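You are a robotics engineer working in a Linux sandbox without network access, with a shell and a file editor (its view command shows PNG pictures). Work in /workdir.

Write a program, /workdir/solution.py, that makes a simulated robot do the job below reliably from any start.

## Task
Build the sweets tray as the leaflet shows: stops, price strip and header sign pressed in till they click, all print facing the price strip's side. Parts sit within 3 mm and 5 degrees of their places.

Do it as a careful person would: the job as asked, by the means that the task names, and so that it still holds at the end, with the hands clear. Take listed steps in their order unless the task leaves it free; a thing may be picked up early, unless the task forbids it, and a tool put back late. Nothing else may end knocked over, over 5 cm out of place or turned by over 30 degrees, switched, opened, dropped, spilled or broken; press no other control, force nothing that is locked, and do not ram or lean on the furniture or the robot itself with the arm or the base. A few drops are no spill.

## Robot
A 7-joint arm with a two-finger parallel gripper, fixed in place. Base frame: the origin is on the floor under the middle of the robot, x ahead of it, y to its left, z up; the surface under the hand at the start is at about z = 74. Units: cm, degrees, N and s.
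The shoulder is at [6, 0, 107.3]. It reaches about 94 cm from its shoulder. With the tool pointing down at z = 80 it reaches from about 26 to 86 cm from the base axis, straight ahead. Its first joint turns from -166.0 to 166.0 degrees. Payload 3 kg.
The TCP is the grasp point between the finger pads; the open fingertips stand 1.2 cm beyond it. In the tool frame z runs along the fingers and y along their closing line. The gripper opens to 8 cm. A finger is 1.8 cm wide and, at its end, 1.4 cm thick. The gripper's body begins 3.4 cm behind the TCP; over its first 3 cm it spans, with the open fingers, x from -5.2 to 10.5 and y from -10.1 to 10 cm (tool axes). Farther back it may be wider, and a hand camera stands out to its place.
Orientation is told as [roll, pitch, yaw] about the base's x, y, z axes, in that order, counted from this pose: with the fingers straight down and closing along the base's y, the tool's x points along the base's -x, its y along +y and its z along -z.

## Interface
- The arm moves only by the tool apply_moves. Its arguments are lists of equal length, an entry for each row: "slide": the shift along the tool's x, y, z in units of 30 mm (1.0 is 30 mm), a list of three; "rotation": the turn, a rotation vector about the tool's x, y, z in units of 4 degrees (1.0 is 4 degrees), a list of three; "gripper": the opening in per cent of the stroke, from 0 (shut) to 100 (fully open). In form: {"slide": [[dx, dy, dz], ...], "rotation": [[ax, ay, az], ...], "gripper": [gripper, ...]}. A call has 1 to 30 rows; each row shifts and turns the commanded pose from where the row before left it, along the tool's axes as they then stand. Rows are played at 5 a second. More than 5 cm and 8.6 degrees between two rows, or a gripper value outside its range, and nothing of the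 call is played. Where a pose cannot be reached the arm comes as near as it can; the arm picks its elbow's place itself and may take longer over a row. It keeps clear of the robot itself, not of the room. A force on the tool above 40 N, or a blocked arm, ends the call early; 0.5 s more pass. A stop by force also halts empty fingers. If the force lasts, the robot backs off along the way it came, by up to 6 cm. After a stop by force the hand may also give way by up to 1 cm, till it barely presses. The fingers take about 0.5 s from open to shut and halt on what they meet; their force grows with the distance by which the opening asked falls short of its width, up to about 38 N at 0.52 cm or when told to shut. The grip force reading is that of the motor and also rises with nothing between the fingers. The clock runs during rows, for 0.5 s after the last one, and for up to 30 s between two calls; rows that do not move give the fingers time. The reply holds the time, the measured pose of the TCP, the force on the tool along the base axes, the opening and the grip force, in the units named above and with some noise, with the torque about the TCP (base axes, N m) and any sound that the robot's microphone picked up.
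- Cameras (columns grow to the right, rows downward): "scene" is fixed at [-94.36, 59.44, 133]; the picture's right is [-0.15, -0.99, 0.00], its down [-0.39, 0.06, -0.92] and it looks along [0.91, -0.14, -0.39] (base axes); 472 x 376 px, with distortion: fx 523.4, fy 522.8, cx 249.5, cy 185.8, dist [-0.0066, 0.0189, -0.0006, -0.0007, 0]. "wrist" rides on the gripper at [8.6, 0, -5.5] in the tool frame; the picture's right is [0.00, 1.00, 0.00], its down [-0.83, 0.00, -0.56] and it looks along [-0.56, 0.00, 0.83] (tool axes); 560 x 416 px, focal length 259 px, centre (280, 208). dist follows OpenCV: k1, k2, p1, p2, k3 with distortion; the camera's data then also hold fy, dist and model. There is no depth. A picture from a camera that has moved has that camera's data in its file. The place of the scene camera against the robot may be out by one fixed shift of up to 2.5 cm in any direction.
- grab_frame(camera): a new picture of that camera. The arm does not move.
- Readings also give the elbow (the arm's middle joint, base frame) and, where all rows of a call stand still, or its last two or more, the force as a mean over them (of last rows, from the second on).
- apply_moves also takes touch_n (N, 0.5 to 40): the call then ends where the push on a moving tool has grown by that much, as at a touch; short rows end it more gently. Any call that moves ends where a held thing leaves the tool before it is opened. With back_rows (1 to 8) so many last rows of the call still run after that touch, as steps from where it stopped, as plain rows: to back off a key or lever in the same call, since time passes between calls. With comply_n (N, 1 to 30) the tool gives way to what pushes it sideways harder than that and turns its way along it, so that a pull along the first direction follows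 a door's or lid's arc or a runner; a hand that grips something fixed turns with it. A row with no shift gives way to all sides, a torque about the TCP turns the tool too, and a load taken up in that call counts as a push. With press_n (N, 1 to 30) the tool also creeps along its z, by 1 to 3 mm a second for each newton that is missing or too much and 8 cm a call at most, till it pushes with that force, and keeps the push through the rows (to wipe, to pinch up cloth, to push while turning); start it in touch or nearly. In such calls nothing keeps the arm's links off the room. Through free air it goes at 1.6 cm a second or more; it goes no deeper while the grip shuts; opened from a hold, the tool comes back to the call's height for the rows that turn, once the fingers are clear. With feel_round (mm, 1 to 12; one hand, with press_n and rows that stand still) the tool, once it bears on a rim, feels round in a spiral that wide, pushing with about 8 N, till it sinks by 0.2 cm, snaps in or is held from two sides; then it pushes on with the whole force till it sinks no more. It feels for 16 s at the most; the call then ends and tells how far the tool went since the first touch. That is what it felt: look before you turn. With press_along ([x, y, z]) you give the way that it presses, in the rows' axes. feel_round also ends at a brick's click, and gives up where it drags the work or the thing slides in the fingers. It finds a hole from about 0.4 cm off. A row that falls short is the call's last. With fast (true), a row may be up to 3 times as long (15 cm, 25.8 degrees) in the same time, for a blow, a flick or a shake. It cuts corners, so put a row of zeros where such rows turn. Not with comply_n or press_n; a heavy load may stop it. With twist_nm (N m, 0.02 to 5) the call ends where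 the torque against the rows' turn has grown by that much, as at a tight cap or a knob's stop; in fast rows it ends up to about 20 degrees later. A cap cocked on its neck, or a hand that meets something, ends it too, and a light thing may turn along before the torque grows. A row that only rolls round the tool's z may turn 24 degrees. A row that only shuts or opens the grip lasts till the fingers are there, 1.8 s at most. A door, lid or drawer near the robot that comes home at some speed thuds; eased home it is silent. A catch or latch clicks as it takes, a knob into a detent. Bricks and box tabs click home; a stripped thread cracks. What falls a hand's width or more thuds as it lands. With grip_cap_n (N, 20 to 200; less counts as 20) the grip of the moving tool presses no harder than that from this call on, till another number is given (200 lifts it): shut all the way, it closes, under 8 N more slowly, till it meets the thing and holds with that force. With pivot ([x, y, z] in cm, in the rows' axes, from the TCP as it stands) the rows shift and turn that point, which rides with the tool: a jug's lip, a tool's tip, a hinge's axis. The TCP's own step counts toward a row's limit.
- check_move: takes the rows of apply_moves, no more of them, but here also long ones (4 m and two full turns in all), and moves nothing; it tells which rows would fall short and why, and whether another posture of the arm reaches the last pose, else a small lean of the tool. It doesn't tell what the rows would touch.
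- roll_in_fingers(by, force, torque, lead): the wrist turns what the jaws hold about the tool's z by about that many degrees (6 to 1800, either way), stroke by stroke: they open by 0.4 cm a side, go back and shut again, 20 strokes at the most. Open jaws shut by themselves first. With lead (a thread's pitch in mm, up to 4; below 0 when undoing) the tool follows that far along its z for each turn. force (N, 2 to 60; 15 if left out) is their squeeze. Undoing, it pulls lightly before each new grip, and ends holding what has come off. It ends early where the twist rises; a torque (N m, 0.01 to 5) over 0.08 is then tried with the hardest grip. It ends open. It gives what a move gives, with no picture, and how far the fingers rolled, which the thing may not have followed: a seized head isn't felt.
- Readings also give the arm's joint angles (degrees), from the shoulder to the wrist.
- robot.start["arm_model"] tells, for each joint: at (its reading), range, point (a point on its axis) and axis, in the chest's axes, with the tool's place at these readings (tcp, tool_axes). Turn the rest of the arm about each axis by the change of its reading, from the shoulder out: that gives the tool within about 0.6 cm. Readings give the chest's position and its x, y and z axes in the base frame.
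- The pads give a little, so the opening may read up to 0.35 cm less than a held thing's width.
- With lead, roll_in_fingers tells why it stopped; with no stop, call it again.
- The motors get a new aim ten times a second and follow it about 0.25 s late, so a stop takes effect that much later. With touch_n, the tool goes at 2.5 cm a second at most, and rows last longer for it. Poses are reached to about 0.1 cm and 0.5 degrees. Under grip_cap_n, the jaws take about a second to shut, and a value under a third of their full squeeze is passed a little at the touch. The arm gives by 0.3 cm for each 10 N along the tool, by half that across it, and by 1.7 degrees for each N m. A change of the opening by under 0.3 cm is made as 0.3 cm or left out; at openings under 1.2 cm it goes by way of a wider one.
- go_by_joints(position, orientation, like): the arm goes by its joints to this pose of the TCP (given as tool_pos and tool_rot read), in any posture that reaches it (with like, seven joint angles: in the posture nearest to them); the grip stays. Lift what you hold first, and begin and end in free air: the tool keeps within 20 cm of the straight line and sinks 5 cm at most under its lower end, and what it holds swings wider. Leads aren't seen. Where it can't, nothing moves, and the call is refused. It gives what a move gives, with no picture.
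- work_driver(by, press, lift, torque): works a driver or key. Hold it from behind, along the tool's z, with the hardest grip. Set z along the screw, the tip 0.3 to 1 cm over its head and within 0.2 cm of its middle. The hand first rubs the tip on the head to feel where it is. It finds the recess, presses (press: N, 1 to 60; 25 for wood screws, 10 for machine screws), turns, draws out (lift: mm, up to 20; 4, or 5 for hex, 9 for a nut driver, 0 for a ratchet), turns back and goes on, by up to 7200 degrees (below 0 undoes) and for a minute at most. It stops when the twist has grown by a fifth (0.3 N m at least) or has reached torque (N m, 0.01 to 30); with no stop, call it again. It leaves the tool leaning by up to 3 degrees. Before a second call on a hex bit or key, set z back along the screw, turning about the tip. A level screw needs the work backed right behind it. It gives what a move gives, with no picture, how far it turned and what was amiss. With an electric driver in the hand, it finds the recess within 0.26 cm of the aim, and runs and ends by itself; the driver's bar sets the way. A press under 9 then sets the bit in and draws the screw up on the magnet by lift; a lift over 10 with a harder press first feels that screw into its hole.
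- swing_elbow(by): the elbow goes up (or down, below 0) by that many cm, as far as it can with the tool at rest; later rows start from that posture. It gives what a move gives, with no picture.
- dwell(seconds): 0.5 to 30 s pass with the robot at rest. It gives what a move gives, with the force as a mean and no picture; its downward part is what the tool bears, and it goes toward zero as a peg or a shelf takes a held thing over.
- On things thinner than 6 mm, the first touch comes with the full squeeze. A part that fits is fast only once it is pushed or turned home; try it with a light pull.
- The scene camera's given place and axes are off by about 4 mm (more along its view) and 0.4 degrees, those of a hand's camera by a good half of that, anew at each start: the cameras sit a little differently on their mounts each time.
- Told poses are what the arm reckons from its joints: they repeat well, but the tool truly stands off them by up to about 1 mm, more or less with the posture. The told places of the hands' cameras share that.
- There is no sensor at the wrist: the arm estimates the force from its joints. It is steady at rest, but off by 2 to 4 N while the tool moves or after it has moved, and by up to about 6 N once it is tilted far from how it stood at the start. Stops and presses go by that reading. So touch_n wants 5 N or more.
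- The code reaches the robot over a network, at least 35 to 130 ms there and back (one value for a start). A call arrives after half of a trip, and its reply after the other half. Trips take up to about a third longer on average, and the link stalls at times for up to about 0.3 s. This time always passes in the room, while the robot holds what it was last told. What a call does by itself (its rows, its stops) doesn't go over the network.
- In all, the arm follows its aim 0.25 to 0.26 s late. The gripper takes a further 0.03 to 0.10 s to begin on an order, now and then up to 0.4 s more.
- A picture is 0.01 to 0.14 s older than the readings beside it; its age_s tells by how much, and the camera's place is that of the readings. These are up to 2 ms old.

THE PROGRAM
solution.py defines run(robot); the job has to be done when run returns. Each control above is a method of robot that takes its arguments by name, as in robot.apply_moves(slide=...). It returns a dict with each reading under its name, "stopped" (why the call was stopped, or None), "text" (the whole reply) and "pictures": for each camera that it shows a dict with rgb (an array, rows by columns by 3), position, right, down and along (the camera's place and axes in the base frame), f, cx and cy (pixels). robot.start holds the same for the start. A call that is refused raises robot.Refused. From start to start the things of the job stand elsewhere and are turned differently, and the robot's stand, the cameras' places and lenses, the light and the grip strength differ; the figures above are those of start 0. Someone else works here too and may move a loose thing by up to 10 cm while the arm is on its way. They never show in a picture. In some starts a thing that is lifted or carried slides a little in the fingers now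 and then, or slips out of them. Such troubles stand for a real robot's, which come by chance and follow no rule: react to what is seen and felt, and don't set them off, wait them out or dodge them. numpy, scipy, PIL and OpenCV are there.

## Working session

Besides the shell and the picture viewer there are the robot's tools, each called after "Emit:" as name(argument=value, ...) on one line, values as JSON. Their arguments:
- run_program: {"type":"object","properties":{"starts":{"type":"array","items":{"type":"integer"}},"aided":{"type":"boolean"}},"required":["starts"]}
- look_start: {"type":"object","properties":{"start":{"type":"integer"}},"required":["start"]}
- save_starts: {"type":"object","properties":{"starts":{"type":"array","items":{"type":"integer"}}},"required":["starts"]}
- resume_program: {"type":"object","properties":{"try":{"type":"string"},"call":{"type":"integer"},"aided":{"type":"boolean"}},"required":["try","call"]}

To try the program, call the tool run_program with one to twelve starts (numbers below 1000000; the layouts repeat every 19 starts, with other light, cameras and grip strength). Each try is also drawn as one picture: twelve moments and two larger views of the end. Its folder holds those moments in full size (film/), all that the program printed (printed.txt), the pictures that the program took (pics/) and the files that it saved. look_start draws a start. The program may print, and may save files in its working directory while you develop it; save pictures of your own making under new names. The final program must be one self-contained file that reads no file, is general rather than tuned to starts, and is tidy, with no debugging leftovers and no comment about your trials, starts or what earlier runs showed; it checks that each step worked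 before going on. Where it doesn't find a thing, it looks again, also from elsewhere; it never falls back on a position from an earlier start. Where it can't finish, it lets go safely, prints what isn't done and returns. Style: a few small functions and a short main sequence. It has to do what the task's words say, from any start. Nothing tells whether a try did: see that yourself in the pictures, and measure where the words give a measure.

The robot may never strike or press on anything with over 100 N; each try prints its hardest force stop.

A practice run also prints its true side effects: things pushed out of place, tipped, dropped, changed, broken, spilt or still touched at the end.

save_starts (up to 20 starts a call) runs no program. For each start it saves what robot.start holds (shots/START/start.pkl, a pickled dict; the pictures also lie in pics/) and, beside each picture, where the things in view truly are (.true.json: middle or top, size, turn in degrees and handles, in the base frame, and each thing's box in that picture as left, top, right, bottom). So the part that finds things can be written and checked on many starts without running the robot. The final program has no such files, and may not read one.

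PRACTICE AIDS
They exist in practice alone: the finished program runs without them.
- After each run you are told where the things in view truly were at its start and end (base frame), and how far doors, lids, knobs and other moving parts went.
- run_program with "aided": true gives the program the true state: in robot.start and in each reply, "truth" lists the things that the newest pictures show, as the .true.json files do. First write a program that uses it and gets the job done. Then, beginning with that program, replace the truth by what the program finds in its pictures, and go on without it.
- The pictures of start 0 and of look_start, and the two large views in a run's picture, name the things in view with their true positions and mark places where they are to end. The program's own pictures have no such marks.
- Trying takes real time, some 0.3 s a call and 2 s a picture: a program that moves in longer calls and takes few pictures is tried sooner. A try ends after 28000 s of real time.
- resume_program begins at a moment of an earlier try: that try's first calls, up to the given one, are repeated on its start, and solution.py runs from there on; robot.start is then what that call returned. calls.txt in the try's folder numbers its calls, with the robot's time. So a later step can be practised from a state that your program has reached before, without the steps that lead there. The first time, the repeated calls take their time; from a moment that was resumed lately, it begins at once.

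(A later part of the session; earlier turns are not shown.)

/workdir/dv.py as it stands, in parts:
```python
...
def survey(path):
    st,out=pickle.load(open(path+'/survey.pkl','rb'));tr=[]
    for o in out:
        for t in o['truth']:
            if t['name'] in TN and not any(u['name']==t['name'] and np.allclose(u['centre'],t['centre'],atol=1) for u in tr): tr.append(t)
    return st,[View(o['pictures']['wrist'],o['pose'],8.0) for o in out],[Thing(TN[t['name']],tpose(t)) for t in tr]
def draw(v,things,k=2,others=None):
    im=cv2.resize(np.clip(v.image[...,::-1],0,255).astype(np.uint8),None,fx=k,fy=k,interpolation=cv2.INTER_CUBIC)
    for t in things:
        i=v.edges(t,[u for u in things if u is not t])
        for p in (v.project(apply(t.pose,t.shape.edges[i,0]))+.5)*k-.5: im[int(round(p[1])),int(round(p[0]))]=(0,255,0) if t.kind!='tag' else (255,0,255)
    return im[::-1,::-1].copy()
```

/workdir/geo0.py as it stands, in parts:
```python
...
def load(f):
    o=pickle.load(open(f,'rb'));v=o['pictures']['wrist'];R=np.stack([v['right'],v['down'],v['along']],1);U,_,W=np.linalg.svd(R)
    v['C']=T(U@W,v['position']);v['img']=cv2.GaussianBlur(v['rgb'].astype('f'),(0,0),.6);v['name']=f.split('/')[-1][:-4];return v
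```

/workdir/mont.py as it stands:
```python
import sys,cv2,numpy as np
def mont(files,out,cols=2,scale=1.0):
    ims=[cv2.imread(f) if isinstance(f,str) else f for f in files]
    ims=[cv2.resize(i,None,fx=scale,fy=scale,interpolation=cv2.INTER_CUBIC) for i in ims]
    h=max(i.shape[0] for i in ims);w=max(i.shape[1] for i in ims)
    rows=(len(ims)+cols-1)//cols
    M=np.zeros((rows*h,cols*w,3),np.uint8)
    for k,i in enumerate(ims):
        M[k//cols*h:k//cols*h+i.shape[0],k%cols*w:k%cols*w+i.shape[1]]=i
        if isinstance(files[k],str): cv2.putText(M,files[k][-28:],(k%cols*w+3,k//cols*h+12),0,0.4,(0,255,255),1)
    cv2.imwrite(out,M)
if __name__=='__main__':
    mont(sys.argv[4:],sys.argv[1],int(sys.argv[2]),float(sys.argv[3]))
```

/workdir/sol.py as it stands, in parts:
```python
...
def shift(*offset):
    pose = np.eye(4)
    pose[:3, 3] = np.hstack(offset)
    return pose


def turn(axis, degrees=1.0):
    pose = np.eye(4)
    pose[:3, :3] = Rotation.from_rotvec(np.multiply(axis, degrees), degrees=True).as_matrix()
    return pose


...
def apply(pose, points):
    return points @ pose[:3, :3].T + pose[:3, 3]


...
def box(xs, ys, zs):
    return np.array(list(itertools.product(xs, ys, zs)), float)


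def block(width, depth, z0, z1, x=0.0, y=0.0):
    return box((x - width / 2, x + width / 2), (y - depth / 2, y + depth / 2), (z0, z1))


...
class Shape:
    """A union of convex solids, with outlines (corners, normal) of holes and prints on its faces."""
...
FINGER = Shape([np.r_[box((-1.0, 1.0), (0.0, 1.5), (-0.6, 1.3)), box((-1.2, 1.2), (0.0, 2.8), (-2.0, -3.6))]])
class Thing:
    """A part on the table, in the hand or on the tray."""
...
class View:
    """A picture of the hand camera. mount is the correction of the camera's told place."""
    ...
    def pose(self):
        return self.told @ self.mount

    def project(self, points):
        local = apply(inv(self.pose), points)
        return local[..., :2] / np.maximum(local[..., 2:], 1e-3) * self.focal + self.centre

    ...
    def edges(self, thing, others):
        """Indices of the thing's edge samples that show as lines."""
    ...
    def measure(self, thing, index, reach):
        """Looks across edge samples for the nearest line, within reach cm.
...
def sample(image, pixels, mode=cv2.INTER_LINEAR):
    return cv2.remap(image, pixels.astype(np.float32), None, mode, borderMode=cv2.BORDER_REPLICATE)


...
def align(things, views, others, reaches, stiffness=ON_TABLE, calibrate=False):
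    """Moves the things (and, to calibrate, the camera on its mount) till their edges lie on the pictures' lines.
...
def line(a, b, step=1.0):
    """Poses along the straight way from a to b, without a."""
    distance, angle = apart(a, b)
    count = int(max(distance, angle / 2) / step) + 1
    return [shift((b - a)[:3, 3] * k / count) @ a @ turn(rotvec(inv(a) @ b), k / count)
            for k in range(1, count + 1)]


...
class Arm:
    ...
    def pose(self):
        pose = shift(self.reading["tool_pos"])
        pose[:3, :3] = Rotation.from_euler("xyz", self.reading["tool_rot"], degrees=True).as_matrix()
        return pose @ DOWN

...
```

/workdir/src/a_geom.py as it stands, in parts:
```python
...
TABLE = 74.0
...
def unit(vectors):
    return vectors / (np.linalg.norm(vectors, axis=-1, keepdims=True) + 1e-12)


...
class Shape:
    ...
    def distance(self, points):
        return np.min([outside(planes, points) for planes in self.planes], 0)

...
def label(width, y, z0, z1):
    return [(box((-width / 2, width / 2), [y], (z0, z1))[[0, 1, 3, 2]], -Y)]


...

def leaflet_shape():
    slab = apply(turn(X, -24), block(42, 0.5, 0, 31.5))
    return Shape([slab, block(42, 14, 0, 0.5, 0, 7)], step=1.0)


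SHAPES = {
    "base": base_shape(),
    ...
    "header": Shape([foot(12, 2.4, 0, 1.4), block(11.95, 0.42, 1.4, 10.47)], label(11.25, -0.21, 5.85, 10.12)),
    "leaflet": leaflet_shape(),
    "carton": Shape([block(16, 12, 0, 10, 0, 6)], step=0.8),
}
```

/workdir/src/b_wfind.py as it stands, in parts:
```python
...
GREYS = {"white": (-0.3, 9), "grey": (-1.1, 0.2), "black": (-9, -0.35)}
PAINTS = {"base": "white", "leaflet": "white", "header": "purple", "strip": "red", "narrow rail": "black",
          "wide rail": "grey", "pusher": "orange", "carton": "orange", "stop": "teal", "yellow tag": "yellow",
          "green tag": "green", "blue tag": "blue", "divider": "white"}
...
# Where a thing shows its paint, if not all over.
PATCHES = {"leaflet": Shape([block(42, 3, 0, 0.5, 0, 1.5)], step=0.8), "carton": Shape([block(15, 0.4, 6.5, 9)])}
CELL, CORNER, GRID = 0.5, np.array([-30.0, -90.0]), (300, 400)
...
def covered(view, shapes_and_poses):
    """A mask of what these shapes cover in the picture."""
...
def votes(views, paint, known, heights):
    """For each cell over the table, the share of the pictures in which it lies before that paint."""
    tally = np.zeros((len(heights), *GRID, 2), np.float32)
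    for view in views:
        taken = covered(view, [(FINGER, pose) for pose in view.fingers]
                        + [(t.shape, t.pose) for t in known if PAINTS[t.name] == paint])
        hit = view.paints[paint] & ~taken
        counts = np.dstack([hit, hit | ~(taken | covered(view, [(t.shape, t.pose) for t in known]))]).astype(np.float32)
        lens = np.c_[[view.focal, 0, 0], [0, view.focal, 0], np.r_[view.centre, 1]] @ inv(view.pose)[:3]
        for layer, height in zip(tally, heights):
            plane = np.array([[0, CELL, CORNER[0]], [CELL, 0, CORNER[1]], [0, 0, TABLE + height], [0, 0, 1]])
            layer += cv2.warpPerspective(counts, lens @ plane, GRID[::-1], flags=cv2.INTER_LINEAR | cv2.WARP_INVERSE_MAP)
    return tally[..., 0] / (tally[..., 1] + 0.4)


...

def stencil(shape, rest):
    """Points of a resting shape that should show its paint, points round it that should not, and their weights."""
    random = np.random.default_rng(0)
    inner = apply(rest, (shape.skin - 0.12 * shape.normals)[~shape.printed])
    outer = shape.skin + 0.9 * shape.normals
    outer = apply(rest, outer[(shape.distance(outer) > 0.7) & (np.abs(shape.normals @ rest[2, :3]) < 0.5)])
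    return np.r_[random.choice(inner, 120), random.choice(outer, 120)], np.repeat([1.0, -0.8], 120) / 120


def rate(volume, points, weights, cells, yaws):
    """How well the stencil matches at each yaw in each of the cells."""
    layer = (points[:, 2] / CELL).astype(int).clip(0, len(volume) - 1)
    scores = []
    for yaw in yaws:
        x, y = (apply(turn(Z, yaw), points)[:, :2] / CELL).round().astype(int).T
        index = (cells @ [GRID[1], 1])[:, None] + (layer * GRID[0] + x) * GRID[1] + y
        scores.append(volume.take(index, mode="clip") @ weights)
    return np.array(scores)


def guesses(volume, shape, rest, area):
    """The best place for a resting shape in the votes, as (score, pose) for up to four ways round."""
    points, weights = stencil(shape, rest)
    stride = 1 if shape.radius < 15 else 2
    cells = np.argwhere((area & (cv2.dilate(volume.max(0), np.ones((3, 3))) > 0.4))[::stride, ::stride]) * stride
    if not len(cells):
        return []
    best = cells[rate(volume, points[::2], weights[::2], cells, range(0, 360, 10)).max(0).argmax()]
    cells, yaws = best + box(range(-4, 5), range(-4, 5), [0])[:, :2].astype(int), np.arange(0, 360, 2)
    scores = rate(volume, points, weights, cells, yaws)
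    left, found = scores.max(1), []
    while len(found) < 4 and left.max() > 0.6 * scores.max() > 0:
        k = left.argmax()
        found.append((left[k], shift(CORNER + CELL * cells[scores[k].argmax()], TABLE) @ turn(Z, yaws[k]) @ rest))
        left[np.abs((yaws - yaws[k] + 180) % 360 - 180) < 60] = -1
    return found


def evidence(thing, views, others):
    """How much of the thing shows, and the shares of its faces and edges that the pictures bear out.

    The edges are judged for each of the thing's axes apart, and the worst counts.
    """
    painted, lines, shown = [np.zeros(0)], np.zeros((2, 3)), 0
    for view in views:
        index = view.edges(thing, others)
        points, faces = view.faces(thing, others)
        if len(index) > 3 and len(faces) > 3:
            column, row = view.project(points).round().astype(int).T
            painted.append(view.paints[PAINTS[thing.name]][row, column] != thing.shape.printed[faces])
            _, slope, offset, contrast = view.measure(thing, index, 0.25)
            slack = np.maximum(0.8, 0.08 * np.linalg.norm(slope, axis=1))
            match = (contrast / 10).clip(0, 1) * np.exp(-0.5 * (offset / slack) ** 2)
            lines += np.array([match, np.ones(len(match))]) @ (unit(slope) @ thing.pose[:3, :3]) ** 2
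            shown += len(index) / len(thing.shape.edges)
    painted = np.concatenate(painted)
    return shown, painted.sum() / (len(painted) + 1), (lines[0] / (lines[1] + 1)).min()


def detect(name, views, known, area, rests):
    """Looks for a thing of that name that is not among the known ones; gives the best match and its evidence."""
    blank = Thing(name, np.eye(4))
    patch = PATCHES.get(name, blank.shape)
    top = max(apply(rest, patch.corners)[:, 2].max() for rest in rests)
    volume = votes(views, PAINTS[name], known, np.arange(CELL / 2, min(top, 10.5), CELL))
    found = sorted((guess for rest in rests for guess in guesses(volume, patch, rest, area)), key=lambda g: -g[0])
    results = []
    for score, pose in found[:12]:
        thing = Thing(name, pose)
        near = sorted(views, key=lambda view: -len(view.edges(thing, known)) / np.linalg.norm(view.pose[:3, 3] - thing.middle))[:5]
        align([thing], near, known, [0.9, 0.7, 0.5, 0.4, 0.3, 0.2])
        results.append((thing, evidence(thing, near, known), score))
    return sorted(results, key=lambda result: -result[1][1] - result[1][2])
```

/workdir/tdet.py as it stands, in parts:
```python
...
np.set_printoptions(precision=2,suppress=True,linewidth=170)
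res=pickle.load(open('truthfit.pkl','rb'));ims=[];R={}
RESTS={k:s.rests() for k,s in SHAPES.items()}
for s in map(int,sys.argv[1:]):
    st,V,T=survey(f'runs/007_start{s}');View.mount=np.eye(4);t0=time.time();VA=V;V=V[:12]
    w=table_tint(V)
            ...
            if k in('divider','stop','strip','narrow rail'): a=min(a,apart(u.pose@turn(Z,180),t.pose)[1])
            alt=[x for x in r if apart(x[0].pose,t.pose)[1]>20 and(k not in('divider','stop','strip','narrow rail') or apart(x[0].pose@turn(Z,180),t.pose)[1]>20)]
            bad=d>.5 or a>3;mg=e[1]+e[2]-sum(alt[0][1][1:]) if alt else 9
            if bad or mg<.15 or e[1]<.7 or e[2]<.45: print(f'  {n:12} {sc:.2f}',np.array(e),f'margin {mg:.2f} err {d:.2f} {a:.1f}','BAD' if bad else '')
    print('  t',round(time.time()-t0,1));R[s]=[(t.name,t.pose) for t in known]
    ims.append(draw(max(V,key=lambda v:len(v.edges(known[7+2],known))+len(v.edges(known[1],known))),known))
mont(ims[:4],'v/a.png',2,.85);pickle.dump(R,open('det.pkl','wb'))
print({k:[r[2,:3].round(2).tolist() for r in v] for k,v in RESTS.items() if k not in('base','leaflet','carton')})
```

View /workdir/v/a.png

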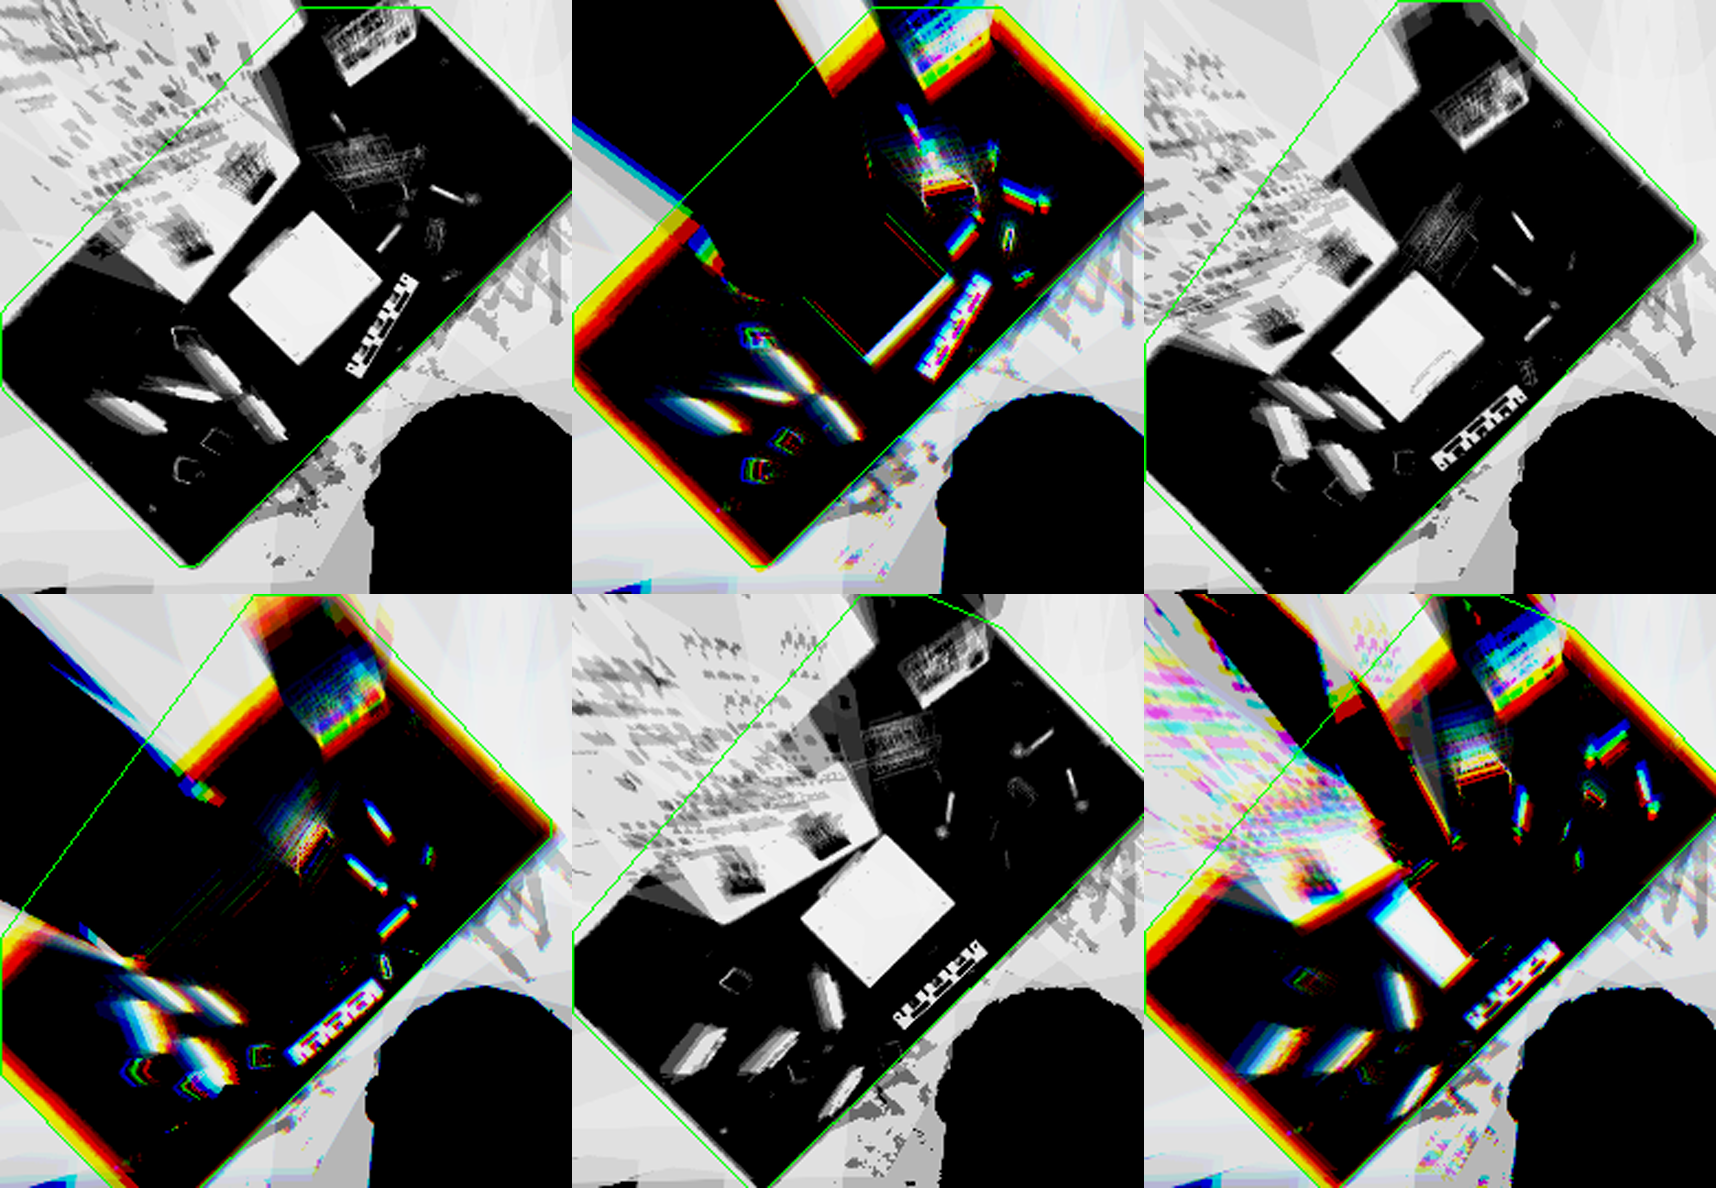

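```bash
cd /workdir && cat > fitlc.py <<'E'
from dv import *
np.set_printoptions(precision=2,suppress=True,linewidth=170)
D=pickle.load(open('det.pkl','rb'));res=pickle.load(open('truthfit.pkl','rb'))
def mk(n,p):
    if n=='leaflet': return Shape([apply(shift(0,0,p[3])@turn(X,-p[2]*3),block(p[0],0.3,0,p[1]))],step=1.)
    return Shape([block(p[0],p[1],0,p[2],0,p[1]/2)],[(box((-p[0]/2+p[3],p[0]/2-p[3]),[0],(p[4],p[5]))[[0,1,3,2]],-Y)],step=.6)
ims=[]
for n,p in(('leaflet',np.array([42,31.5,8,0.1])),('carton',np.array([14,10,9.5,.4,6.8,9.]))):
    data=[]
    for s in(13,15,3) if n=='carton' else (13,15,8):
        st,V,T=survey(f'runs/007_start{s}');data.append((res[s][0],V,Thing(n,[x for x in D[s] if x[0]==n][0][1]),[Thing(*x) for x in res[s][1]]))
    def score(p,reach):
        tot=0;sh=mk(n,p)
        for m,V,t,T in data:
            View.mount=m;t.shape=sh;align([t],V,[],[reach,reach,reach*.6]);a=b=0
            for v in V:
                i=v.edges(t,[])
                if len(i)>3: _,sl,o,c=v.measure(t,i,reach);a+=((c/12).clip(0,1)*np.exp(-.5*(o/(reach*2.5))**2)).sum();b+=len(i)
            tot+=a/b
        return tot/3
    for reach,step in((1.5,.8),(1.,.5),(.6,.3),(.4,.15)):
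        best=score(p,reach)
        for k in list(range(len(p)))*2:
            for d in(step,-step):
                q=p.copy();q[k]+=d*(.4 if k==3 else 1);sc=score(q,reach)
                if sc>best: best,p=sc,q;break
        print(n,p,best)
    score(p,.4)
    for m,V,t,T in data:
        View.mount=m;ims.append(draw(max(V[:12],key=lambda v:len(v.edges(t,[]))/np.linalg.norm(v.pose[:3,3]-t.middle)),[t]))
mont(ims,'v/a.png',3,.6)
E
python fitlc.py
```

```text
leaflet [42.   32.3   9.6   0.42] 0.7423048748750251
leaflet [42.   32.3   9.6   0.42] 0.7097353744650428
leaflet [42.   32.    9.9   0.42] 0.6603276793230218
leaflet [42.   32.3   9.75  0.42] 0.6233081490639768
carton [15.6  9.2  9.5  0.4  6.8  9. ] 0.862512134055557
carton [15.6  9.2  9.5  0.   6.8  9.5] 0.8461011257808065
carton [15.6  9.2  9.5  0.   6.8  9.5] 0.8014996800552187
carton [15.75  9.2   9.5   0.    6.95  9.5 ] 0.751907271710374
```

View /workdir/v/a.png

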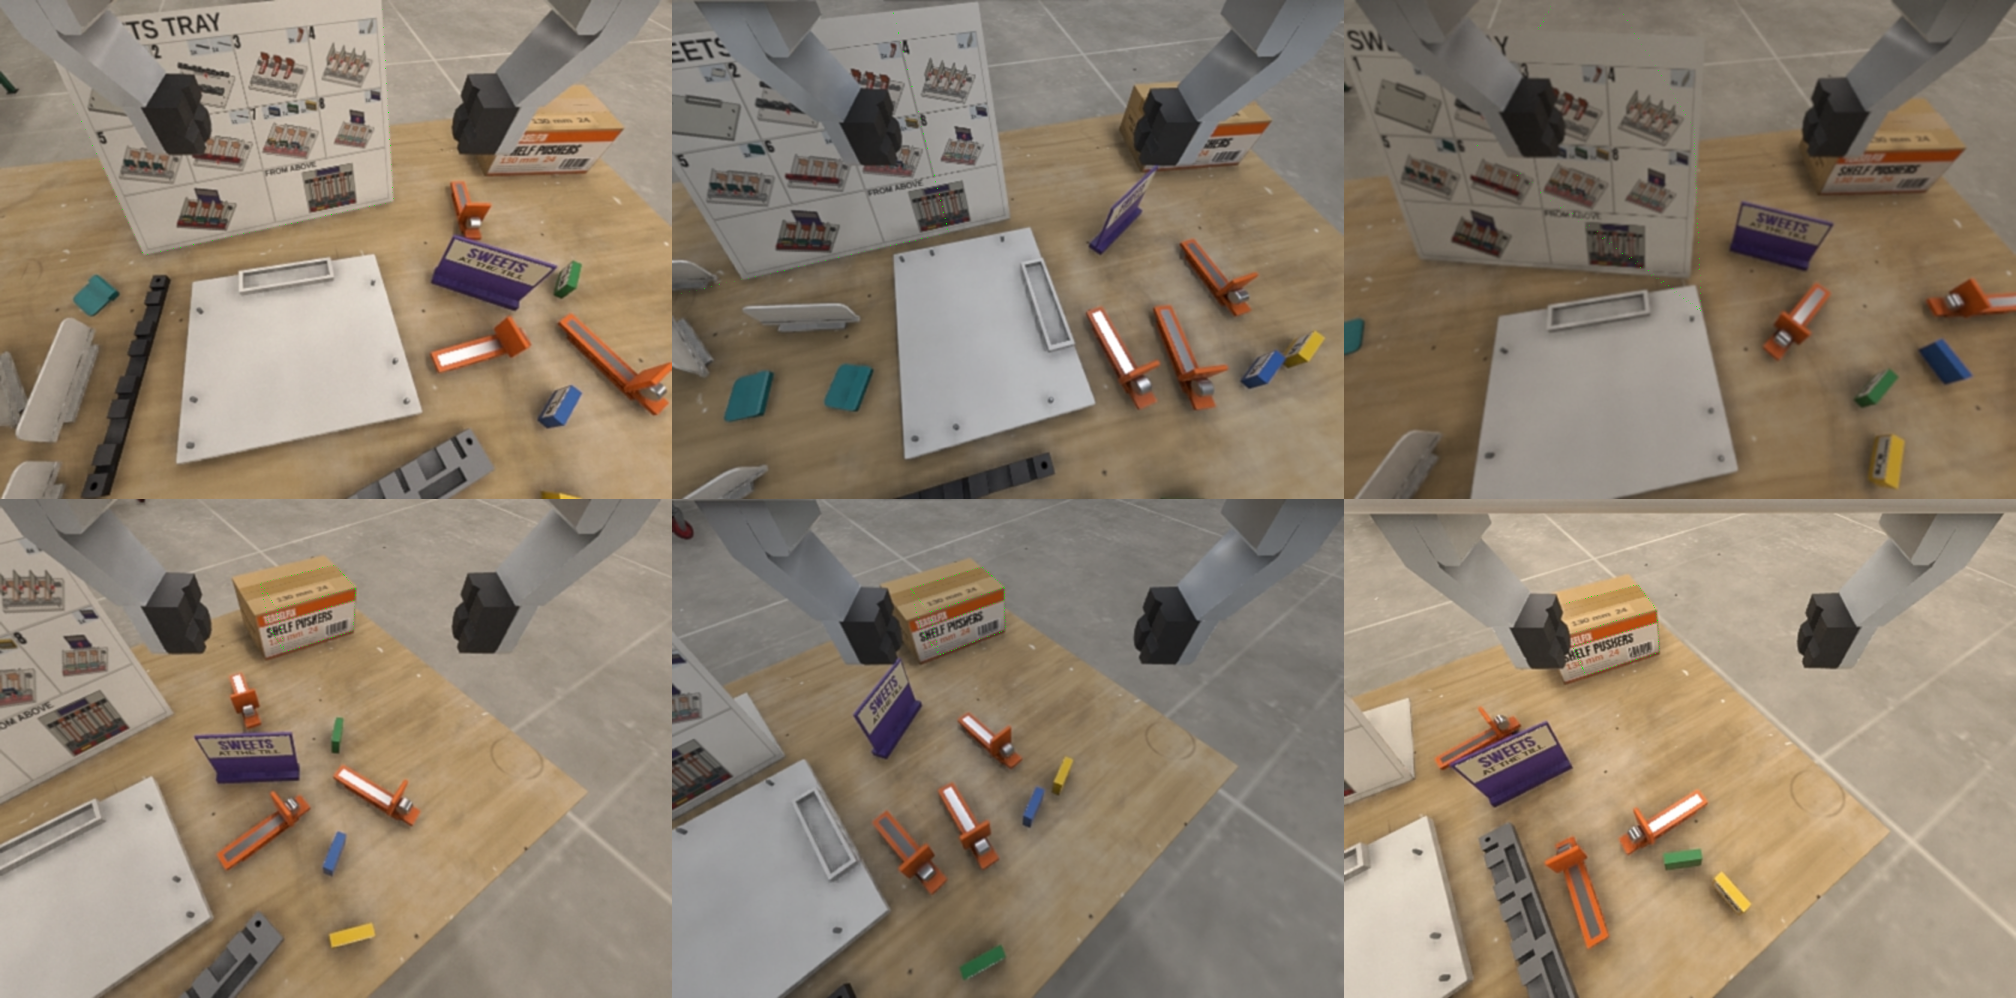

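```bash
cd /workdir && cat > rect.py <<'E'
from dv import *
def rect(v,O,u,w,ur,wr,k=12):
    a,b=np.meshgrid(np.arange(*ur,1/k),np.arange(wr[1],wr[0],-1/k));im=sample(v.image,v.project(O+a[...,None]*u+b[...,None]*w),cv2.INTER_CUBIC).clip(0,255).astype(np.uint8)[...,::-1].copy()
    for x in range(ur[0],ur[1]):
        if x%2==0: cv2.line(im,((x-ur[0])*k,0),((x-ur[0])*k,im.shape[0]),(0,255,0) if x==0 else (255,255,0),1) if x%10==0 else cv2.line(im,((x-ur[0])*k,wr[1]*k-4),((x-ur[0])*k,wr[1]*k+4),(255,0,0))
    for y in range(wr[0],wr[1]):
        if y%2==0: cv2.line(im,(0,(wr[1]-y)*k),(im.shape[1],(wr[1]-y)*k),(0,255,0) if y==0 else (255,255,0),1) if y%10==0 else cv2.line(im,(-ur[0]*k-4,(wr[1]-y)*k),(-ur[0]*k+4,(wr[1]-y)*k),(255,0,0))
    return im
E
python - <<'E'
from rect import *
D=pickle.load(open('det.pkl','rb'));res=pickle.load(open('truthfit.pkl','rb'))
st,V,T=survey('runs/007_start13');View.mount=res[13][0]
P=[x for x in D[13] if x[0]=='carton'][0][1];L=[x for x in D[13] if x[0]=='leaflet'][0][1];print(P,L)
ims=[rect(V[9],P[:3,3],P[:3,0],P[:3,1],(-14,14),(-6,18),16),rect(V[9],P[:3,3],P[:3,0],Z,(-14,14),(-6,18),16),rect(V[9],P[:3,3]+9.5*Z,P[:3,0],P[:3,1],(-14,14),(-6,18),16),rect(V[2],P[:3,3]+9.5*Z,P[:3,0],P[:3,1],(-14,14),(-6,18),16)]
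mont(ims,'v/a.png',4,1)
ims=[rect(V[i],L[:3,3],L[:3,0],(L@turn(X,-a))[:3,2],(-26,26),(-3,38),9) for a in(25,30) for i in(8,7,4)]
mont(ims,'v/b.png',3,1)
E
```

```text
[[ 6.46055477e-01  7.63290456e-01  6.78622892e-06  1.11084048e+02]
 [-7.63290456e-01  6.46055477e-01 -1.48168641e-05  1.94368445e+01]
 [-1.56938513e-05  4.39265246e-06  1.00000000e+00  7.40002397e+01]
 [ 0.00000000e+00  0.00000000e+00  0.00000000e+00  1.00000000e+00]] [[ 7.72803615e-01  6.34645234e-01  1.93660039e-05  6.83602711e+01]
 [-6.34645234e-01  7.72803613e-01  5.18406109e-05  5.57529427e+01]
 [ 1.79342788e-05 -5.23531536e-05  9.99999998e-01  7.40017753e+01]
 [ 0.00000000e+00  0.00000000e+00  0.00000000e+00  1.00000000e+00]]
```

View /workdir/v/a.png

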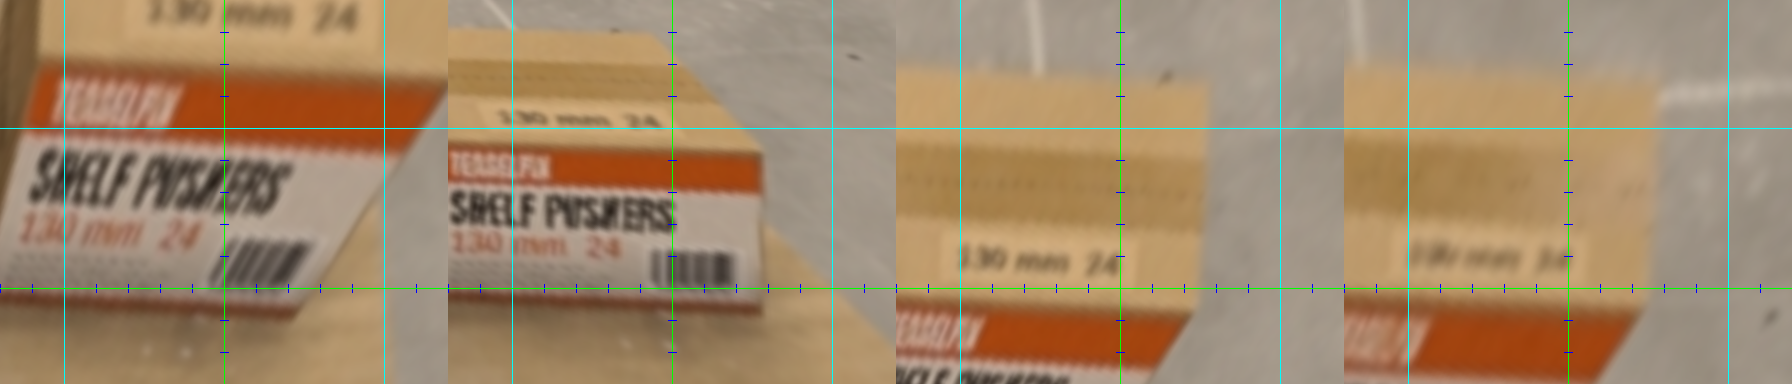

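View /workdir/v/b.png

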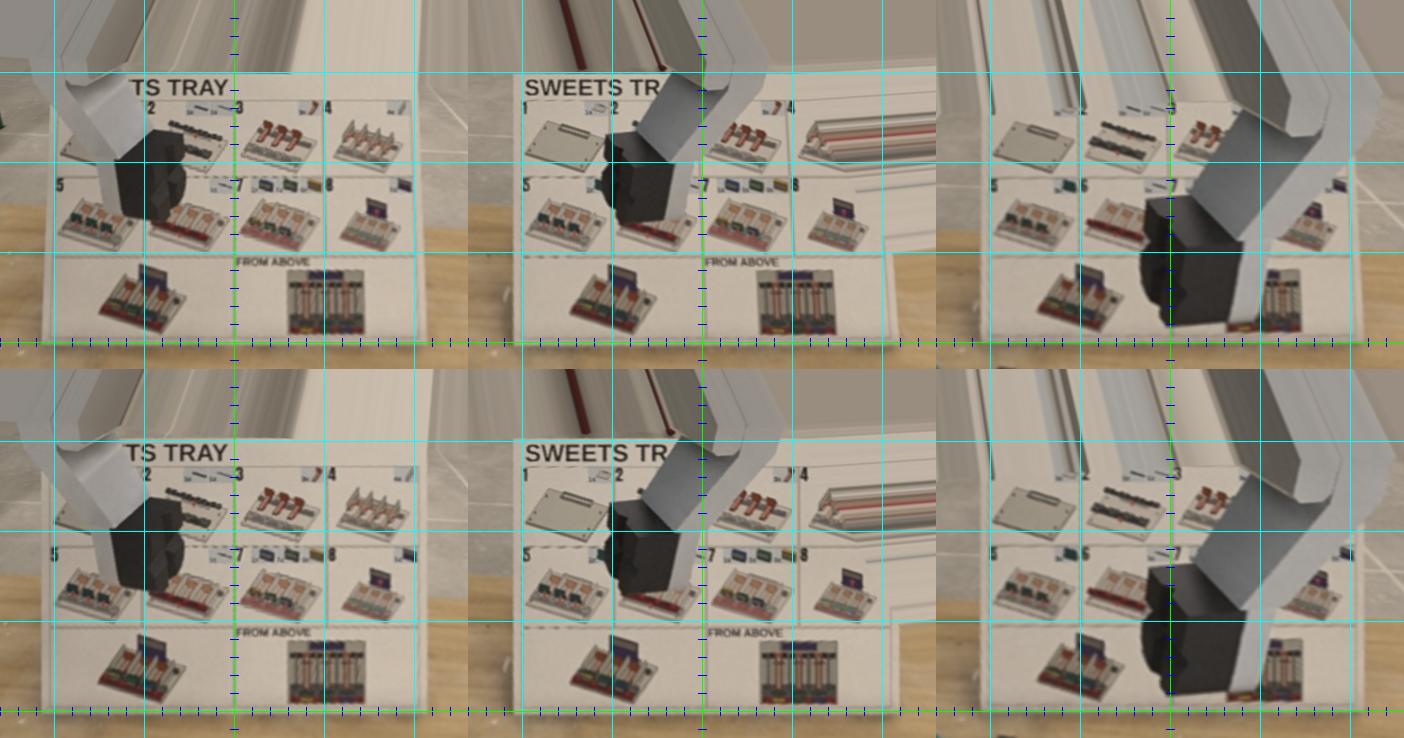

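```bash
cd /workdir && python - <<'E'
s=open('src/a_geom.py').read()
a=s.index('def leaflet_shape');b=s.index('SHAPES = {')
s=s[:a]+s[b:]
s=s.replace('''leaflet_shape(),''','''Shape([apply(turn(X, -29), block(42.4, 0.3, 0.2, 32.4))], step=1.0),''')
s=s.replace('''Shape([block(16, 12, 0, 10, 0, 6)], step=0.8),''','''Shape([block(20, 14, 0, 9.7, 0, 7)], label(19.6, 0, 7.0, 9.5), step=0.8),''')
open('src/a_geom.py','w').write(s)
s=open('src/b_wfind.py').read()
s=s.replace("Shape([block(15, 0.4, 6.5, 9)])","Shape([block(20, 0.4, 7, 9.5)])")
s=s.replace('''        taken = covered(view, [(FINGER, pose) for pose in view.fingers]
                        + [(t.shape, t.pose) for t in known if PAINTS[t.name] == paint])
''','''        taken = covered(view, [(FINGER, pose) for pose in view.fingers]
                        + [(t.shape, t.pose) for t in known if paint in GREYS or PAINTS[t.name] == paint])
''')
a=s.index('def stencil');b=s.index('def rate')
s=s[:a]+'''def stencil(shape, rest):
    """Points of a resting shape that should show its paint, points round it that should not, and their weights."""
    random = np.random.default_rng(0)
    point, _, m, n = shape.edges.swapaxes(0, 1)
    inner = np.r_[point - 0.2 * unit(m + n), (shape.skin - 0.15 * shape.normals)[~shape.printed][::4]]
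    outer = point + 0.9 * unit(m + n)
    inner, outer = apply(rest, inner[shape.distance(inner) < 0]), apply(rest, outer[shape.distance(outer) > 0.5])
    points = np.r_[random.choice(inner, 160), random.choice(outer[outer[:, 2] > 0], 120)]
    return points, np.repeat([1 / 160, -0.4 / 120], [160, 120])


'''+s[b:]
a=s.index('def guesses');b=s.index('def evidence')
s=s[:a]+'''def guesses(volume, shape, rest, area):
    """The likeliest places of a resting shape in the votes, as (score, pose), each up to four ways round."""
    points, weights = stencil(shape, rest)
    stride = 1 if shape.radius < 15 else 2
    cells = np.argwhere((area & (cv2.dilate(volume.max(0), np.ones((3, 3))) > 0.4))[::stride, ::stride]) * stride
    rough, found = rate(volume, points[::2], weights[::2], cells, range(0, 360, 9)).max(0), []
    for _ in range(4):
        if len(cells) and rough.max() > 0.2:
            best = cells[rough.argmax()]
            rough[np.linalg.norm(cells - best, axis=1) < 8] = 0
            near, yaws = best + box(range(-5, 6), range(-5, 6), [0])[:, :2].astype(int), np.arange(0, 360, 2)
            scores = rate(volume, points, weights, near, yaws)
            left = scores.max(1)
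            while left.max() > 0.75 * scores.max() > 0:
                k = left.argmax()
                found.append((left[k], shift(CORNER + CELL * near[scores[k].argmax()], TABLE) @ turn(Z, yaws[k]) @ rest))
                left[np.abs((yaws - yaws[k] + 180) % 360 - 180) < 70] = -1
    return found


'''+s[b:]
s=s.replace("np.arange(CELL / 2, min(top, 10.5), CELL))","np.arange(CELL / 2, top + 1, CELL))")
s=s.replace("    for score, pose in found[:12]:\n","    for score, pose in [guess for guess in found[:16] if guess[0] > 0.7 * found[0][0]]:\n")
s=s.replace("align([thing], near, known, [0.9, 0.7, 0.5, 0.4, 0.3, 0.2])","align([thing], near, known, np.array([0.9, 0.7, 0.5, 0.4, 0.3, 0.2]) * (2 if name in PATCHES else 1))")
s=s.replace("rests = ","rests = ")
open('src/b_wfind.py','w').write(s)
s=open('tdet.py').read()
s=s.replace("print({k:[r","0 and print({k:[r").replace("len(v.edges(known[7+2],known))+len(v.edges(known[1],known))","min(len(v.edges(known[7+2],known)),len(v.edges(known[1],known)))")
s=s.replace("if bad or mg<.15 or e[1]<.7 or e[2]<.45","if bad or mg<.15 or e[1]<.7 or e[2]<.4")
s=s.replace("alt=[x for x in r if apart","alt=[x for x in r if np.linalg.norm(x[0].middle-t.middle)<3 and apart")
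open('tdet.py','w').write(s)
E
python tdet.py 13 0 3 15 7 8 11
```

```text
start 13 [ 0.17 -0.3   4.92]
  leaflet      0.46 [1.29 0.94 0.27] margin 9.00 err 0.00 0.0 
  carton       0.74 [2.69 0.04 0.69] margin 9.00 err 0.00 0.0 
  blue tag     0.64 [2.44 0.71 0.36] margin 0.29 err 0.17 0.6 
  t 15.6
start 0 [ 0.15 -0.26  4.91]
  leaflet      0.52 [1.89 0.98 0.15] margin 9.00 err 0.00 0.0 
  carton       0.62 [2.7  0.05 0.64] margin 9.00 err 0.00 0.0 
  stop         0.60 [1.8  0.84 0.51] margin 0.14 err 0.46 1.6 
  yellow tag   0.63 [3.2  0.81 0.59] margin 0.34 err 0.38 3.1 BAD
  blue tag     0.61 [1.98 0.73 0.3 ] margin 0.32 err 0.26 2.7 
  divider      0.61 [2.42 0.96 0.31] margin 9.00 err 41.57 5.2 BAD
  t 15.3
start 3 [ 0.18 -0.32  5.01]
  leaflet      0.51 [1.3  0.9  0.33] margin 9.00 err 0.00 0.0 
  carton       0.75 [2.63 0.04 0.74] margin 9.00 err 0.00 0.0 
  divider      0.61 [2.72 0.98 0.31] margin 0.10 err 47.50 21.8 BAD
  divider      0.56 [2.27 0.99 0.24] margin 0.02 err 39.00 2.7 BAD
  t 15.8
start 15 [ 0.14 -0.23  4.71]
  carton       0.71 [2.19 0.03 0.75] margin 9.00 err 0.00 0.0 
  divider      0.60 [2.15 0.92 0.65] margin 9.00 err 0.52 0.1 BAD
  t 14.6
start 7 [ 0.16 -0.29  4.79]
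  leaflet      0.60 [1.39 0.89 0.39] margin 9.00 err 0.00 0.0 
  carton       0.76 [2.5  0.03 0.71] margin 9.00 err 0.00 0.0 
  divider      0.61 [2.38 0.99 0.34] margin 9.00 err 26.34 62.1 BAD
  t 13.8
start 8 [ 0.18 -0.29  4.67]
  base         0.64 [2.53 0.99 0.41] margin 0.06 err 0.94 0.0 BAD
  leaflet      0.54 [2.43 0.98 0.13] margin 9.00 err 0.00 0.0 
  pusher       0.53 [2.29 0.86 0.58] margin 0.44 err 0.52 1.1 BAD
  pusher       0.55 [2.34 0.8  0.57] margin 0.48 err 0.55 0.1 BAD
  carton       0.67 [2.84 0.03 0.58] margin 9.00 err 0.00 0.0 
  stop         0.62 [2.57 0.84 0.75] margin 0.31 err 0.62 0.7 BAD
  divider      0.61 [2.23 0.96 0.32] margin 0.13 err 30.76 73.4 BAD
  divider      0.60 [2.49 0.95 0.2 ] margin 0.03 err 43.83 65.9 BAD
  t 15.4
start 11 [ 0.17 -0.29  4.69]
  leaflet      0.53 [1.12 0.93 0.37] margin 9.00 err 0.00 0.0 
  carton       0.72 [2.54 0.04 0.72] margin 9.00 err 0.00 0.0 
  green tag    0.48 [3.34 0.84 0.8 ] margin 0.35 err 0.47 4.4 BAD
  t 15.4
```

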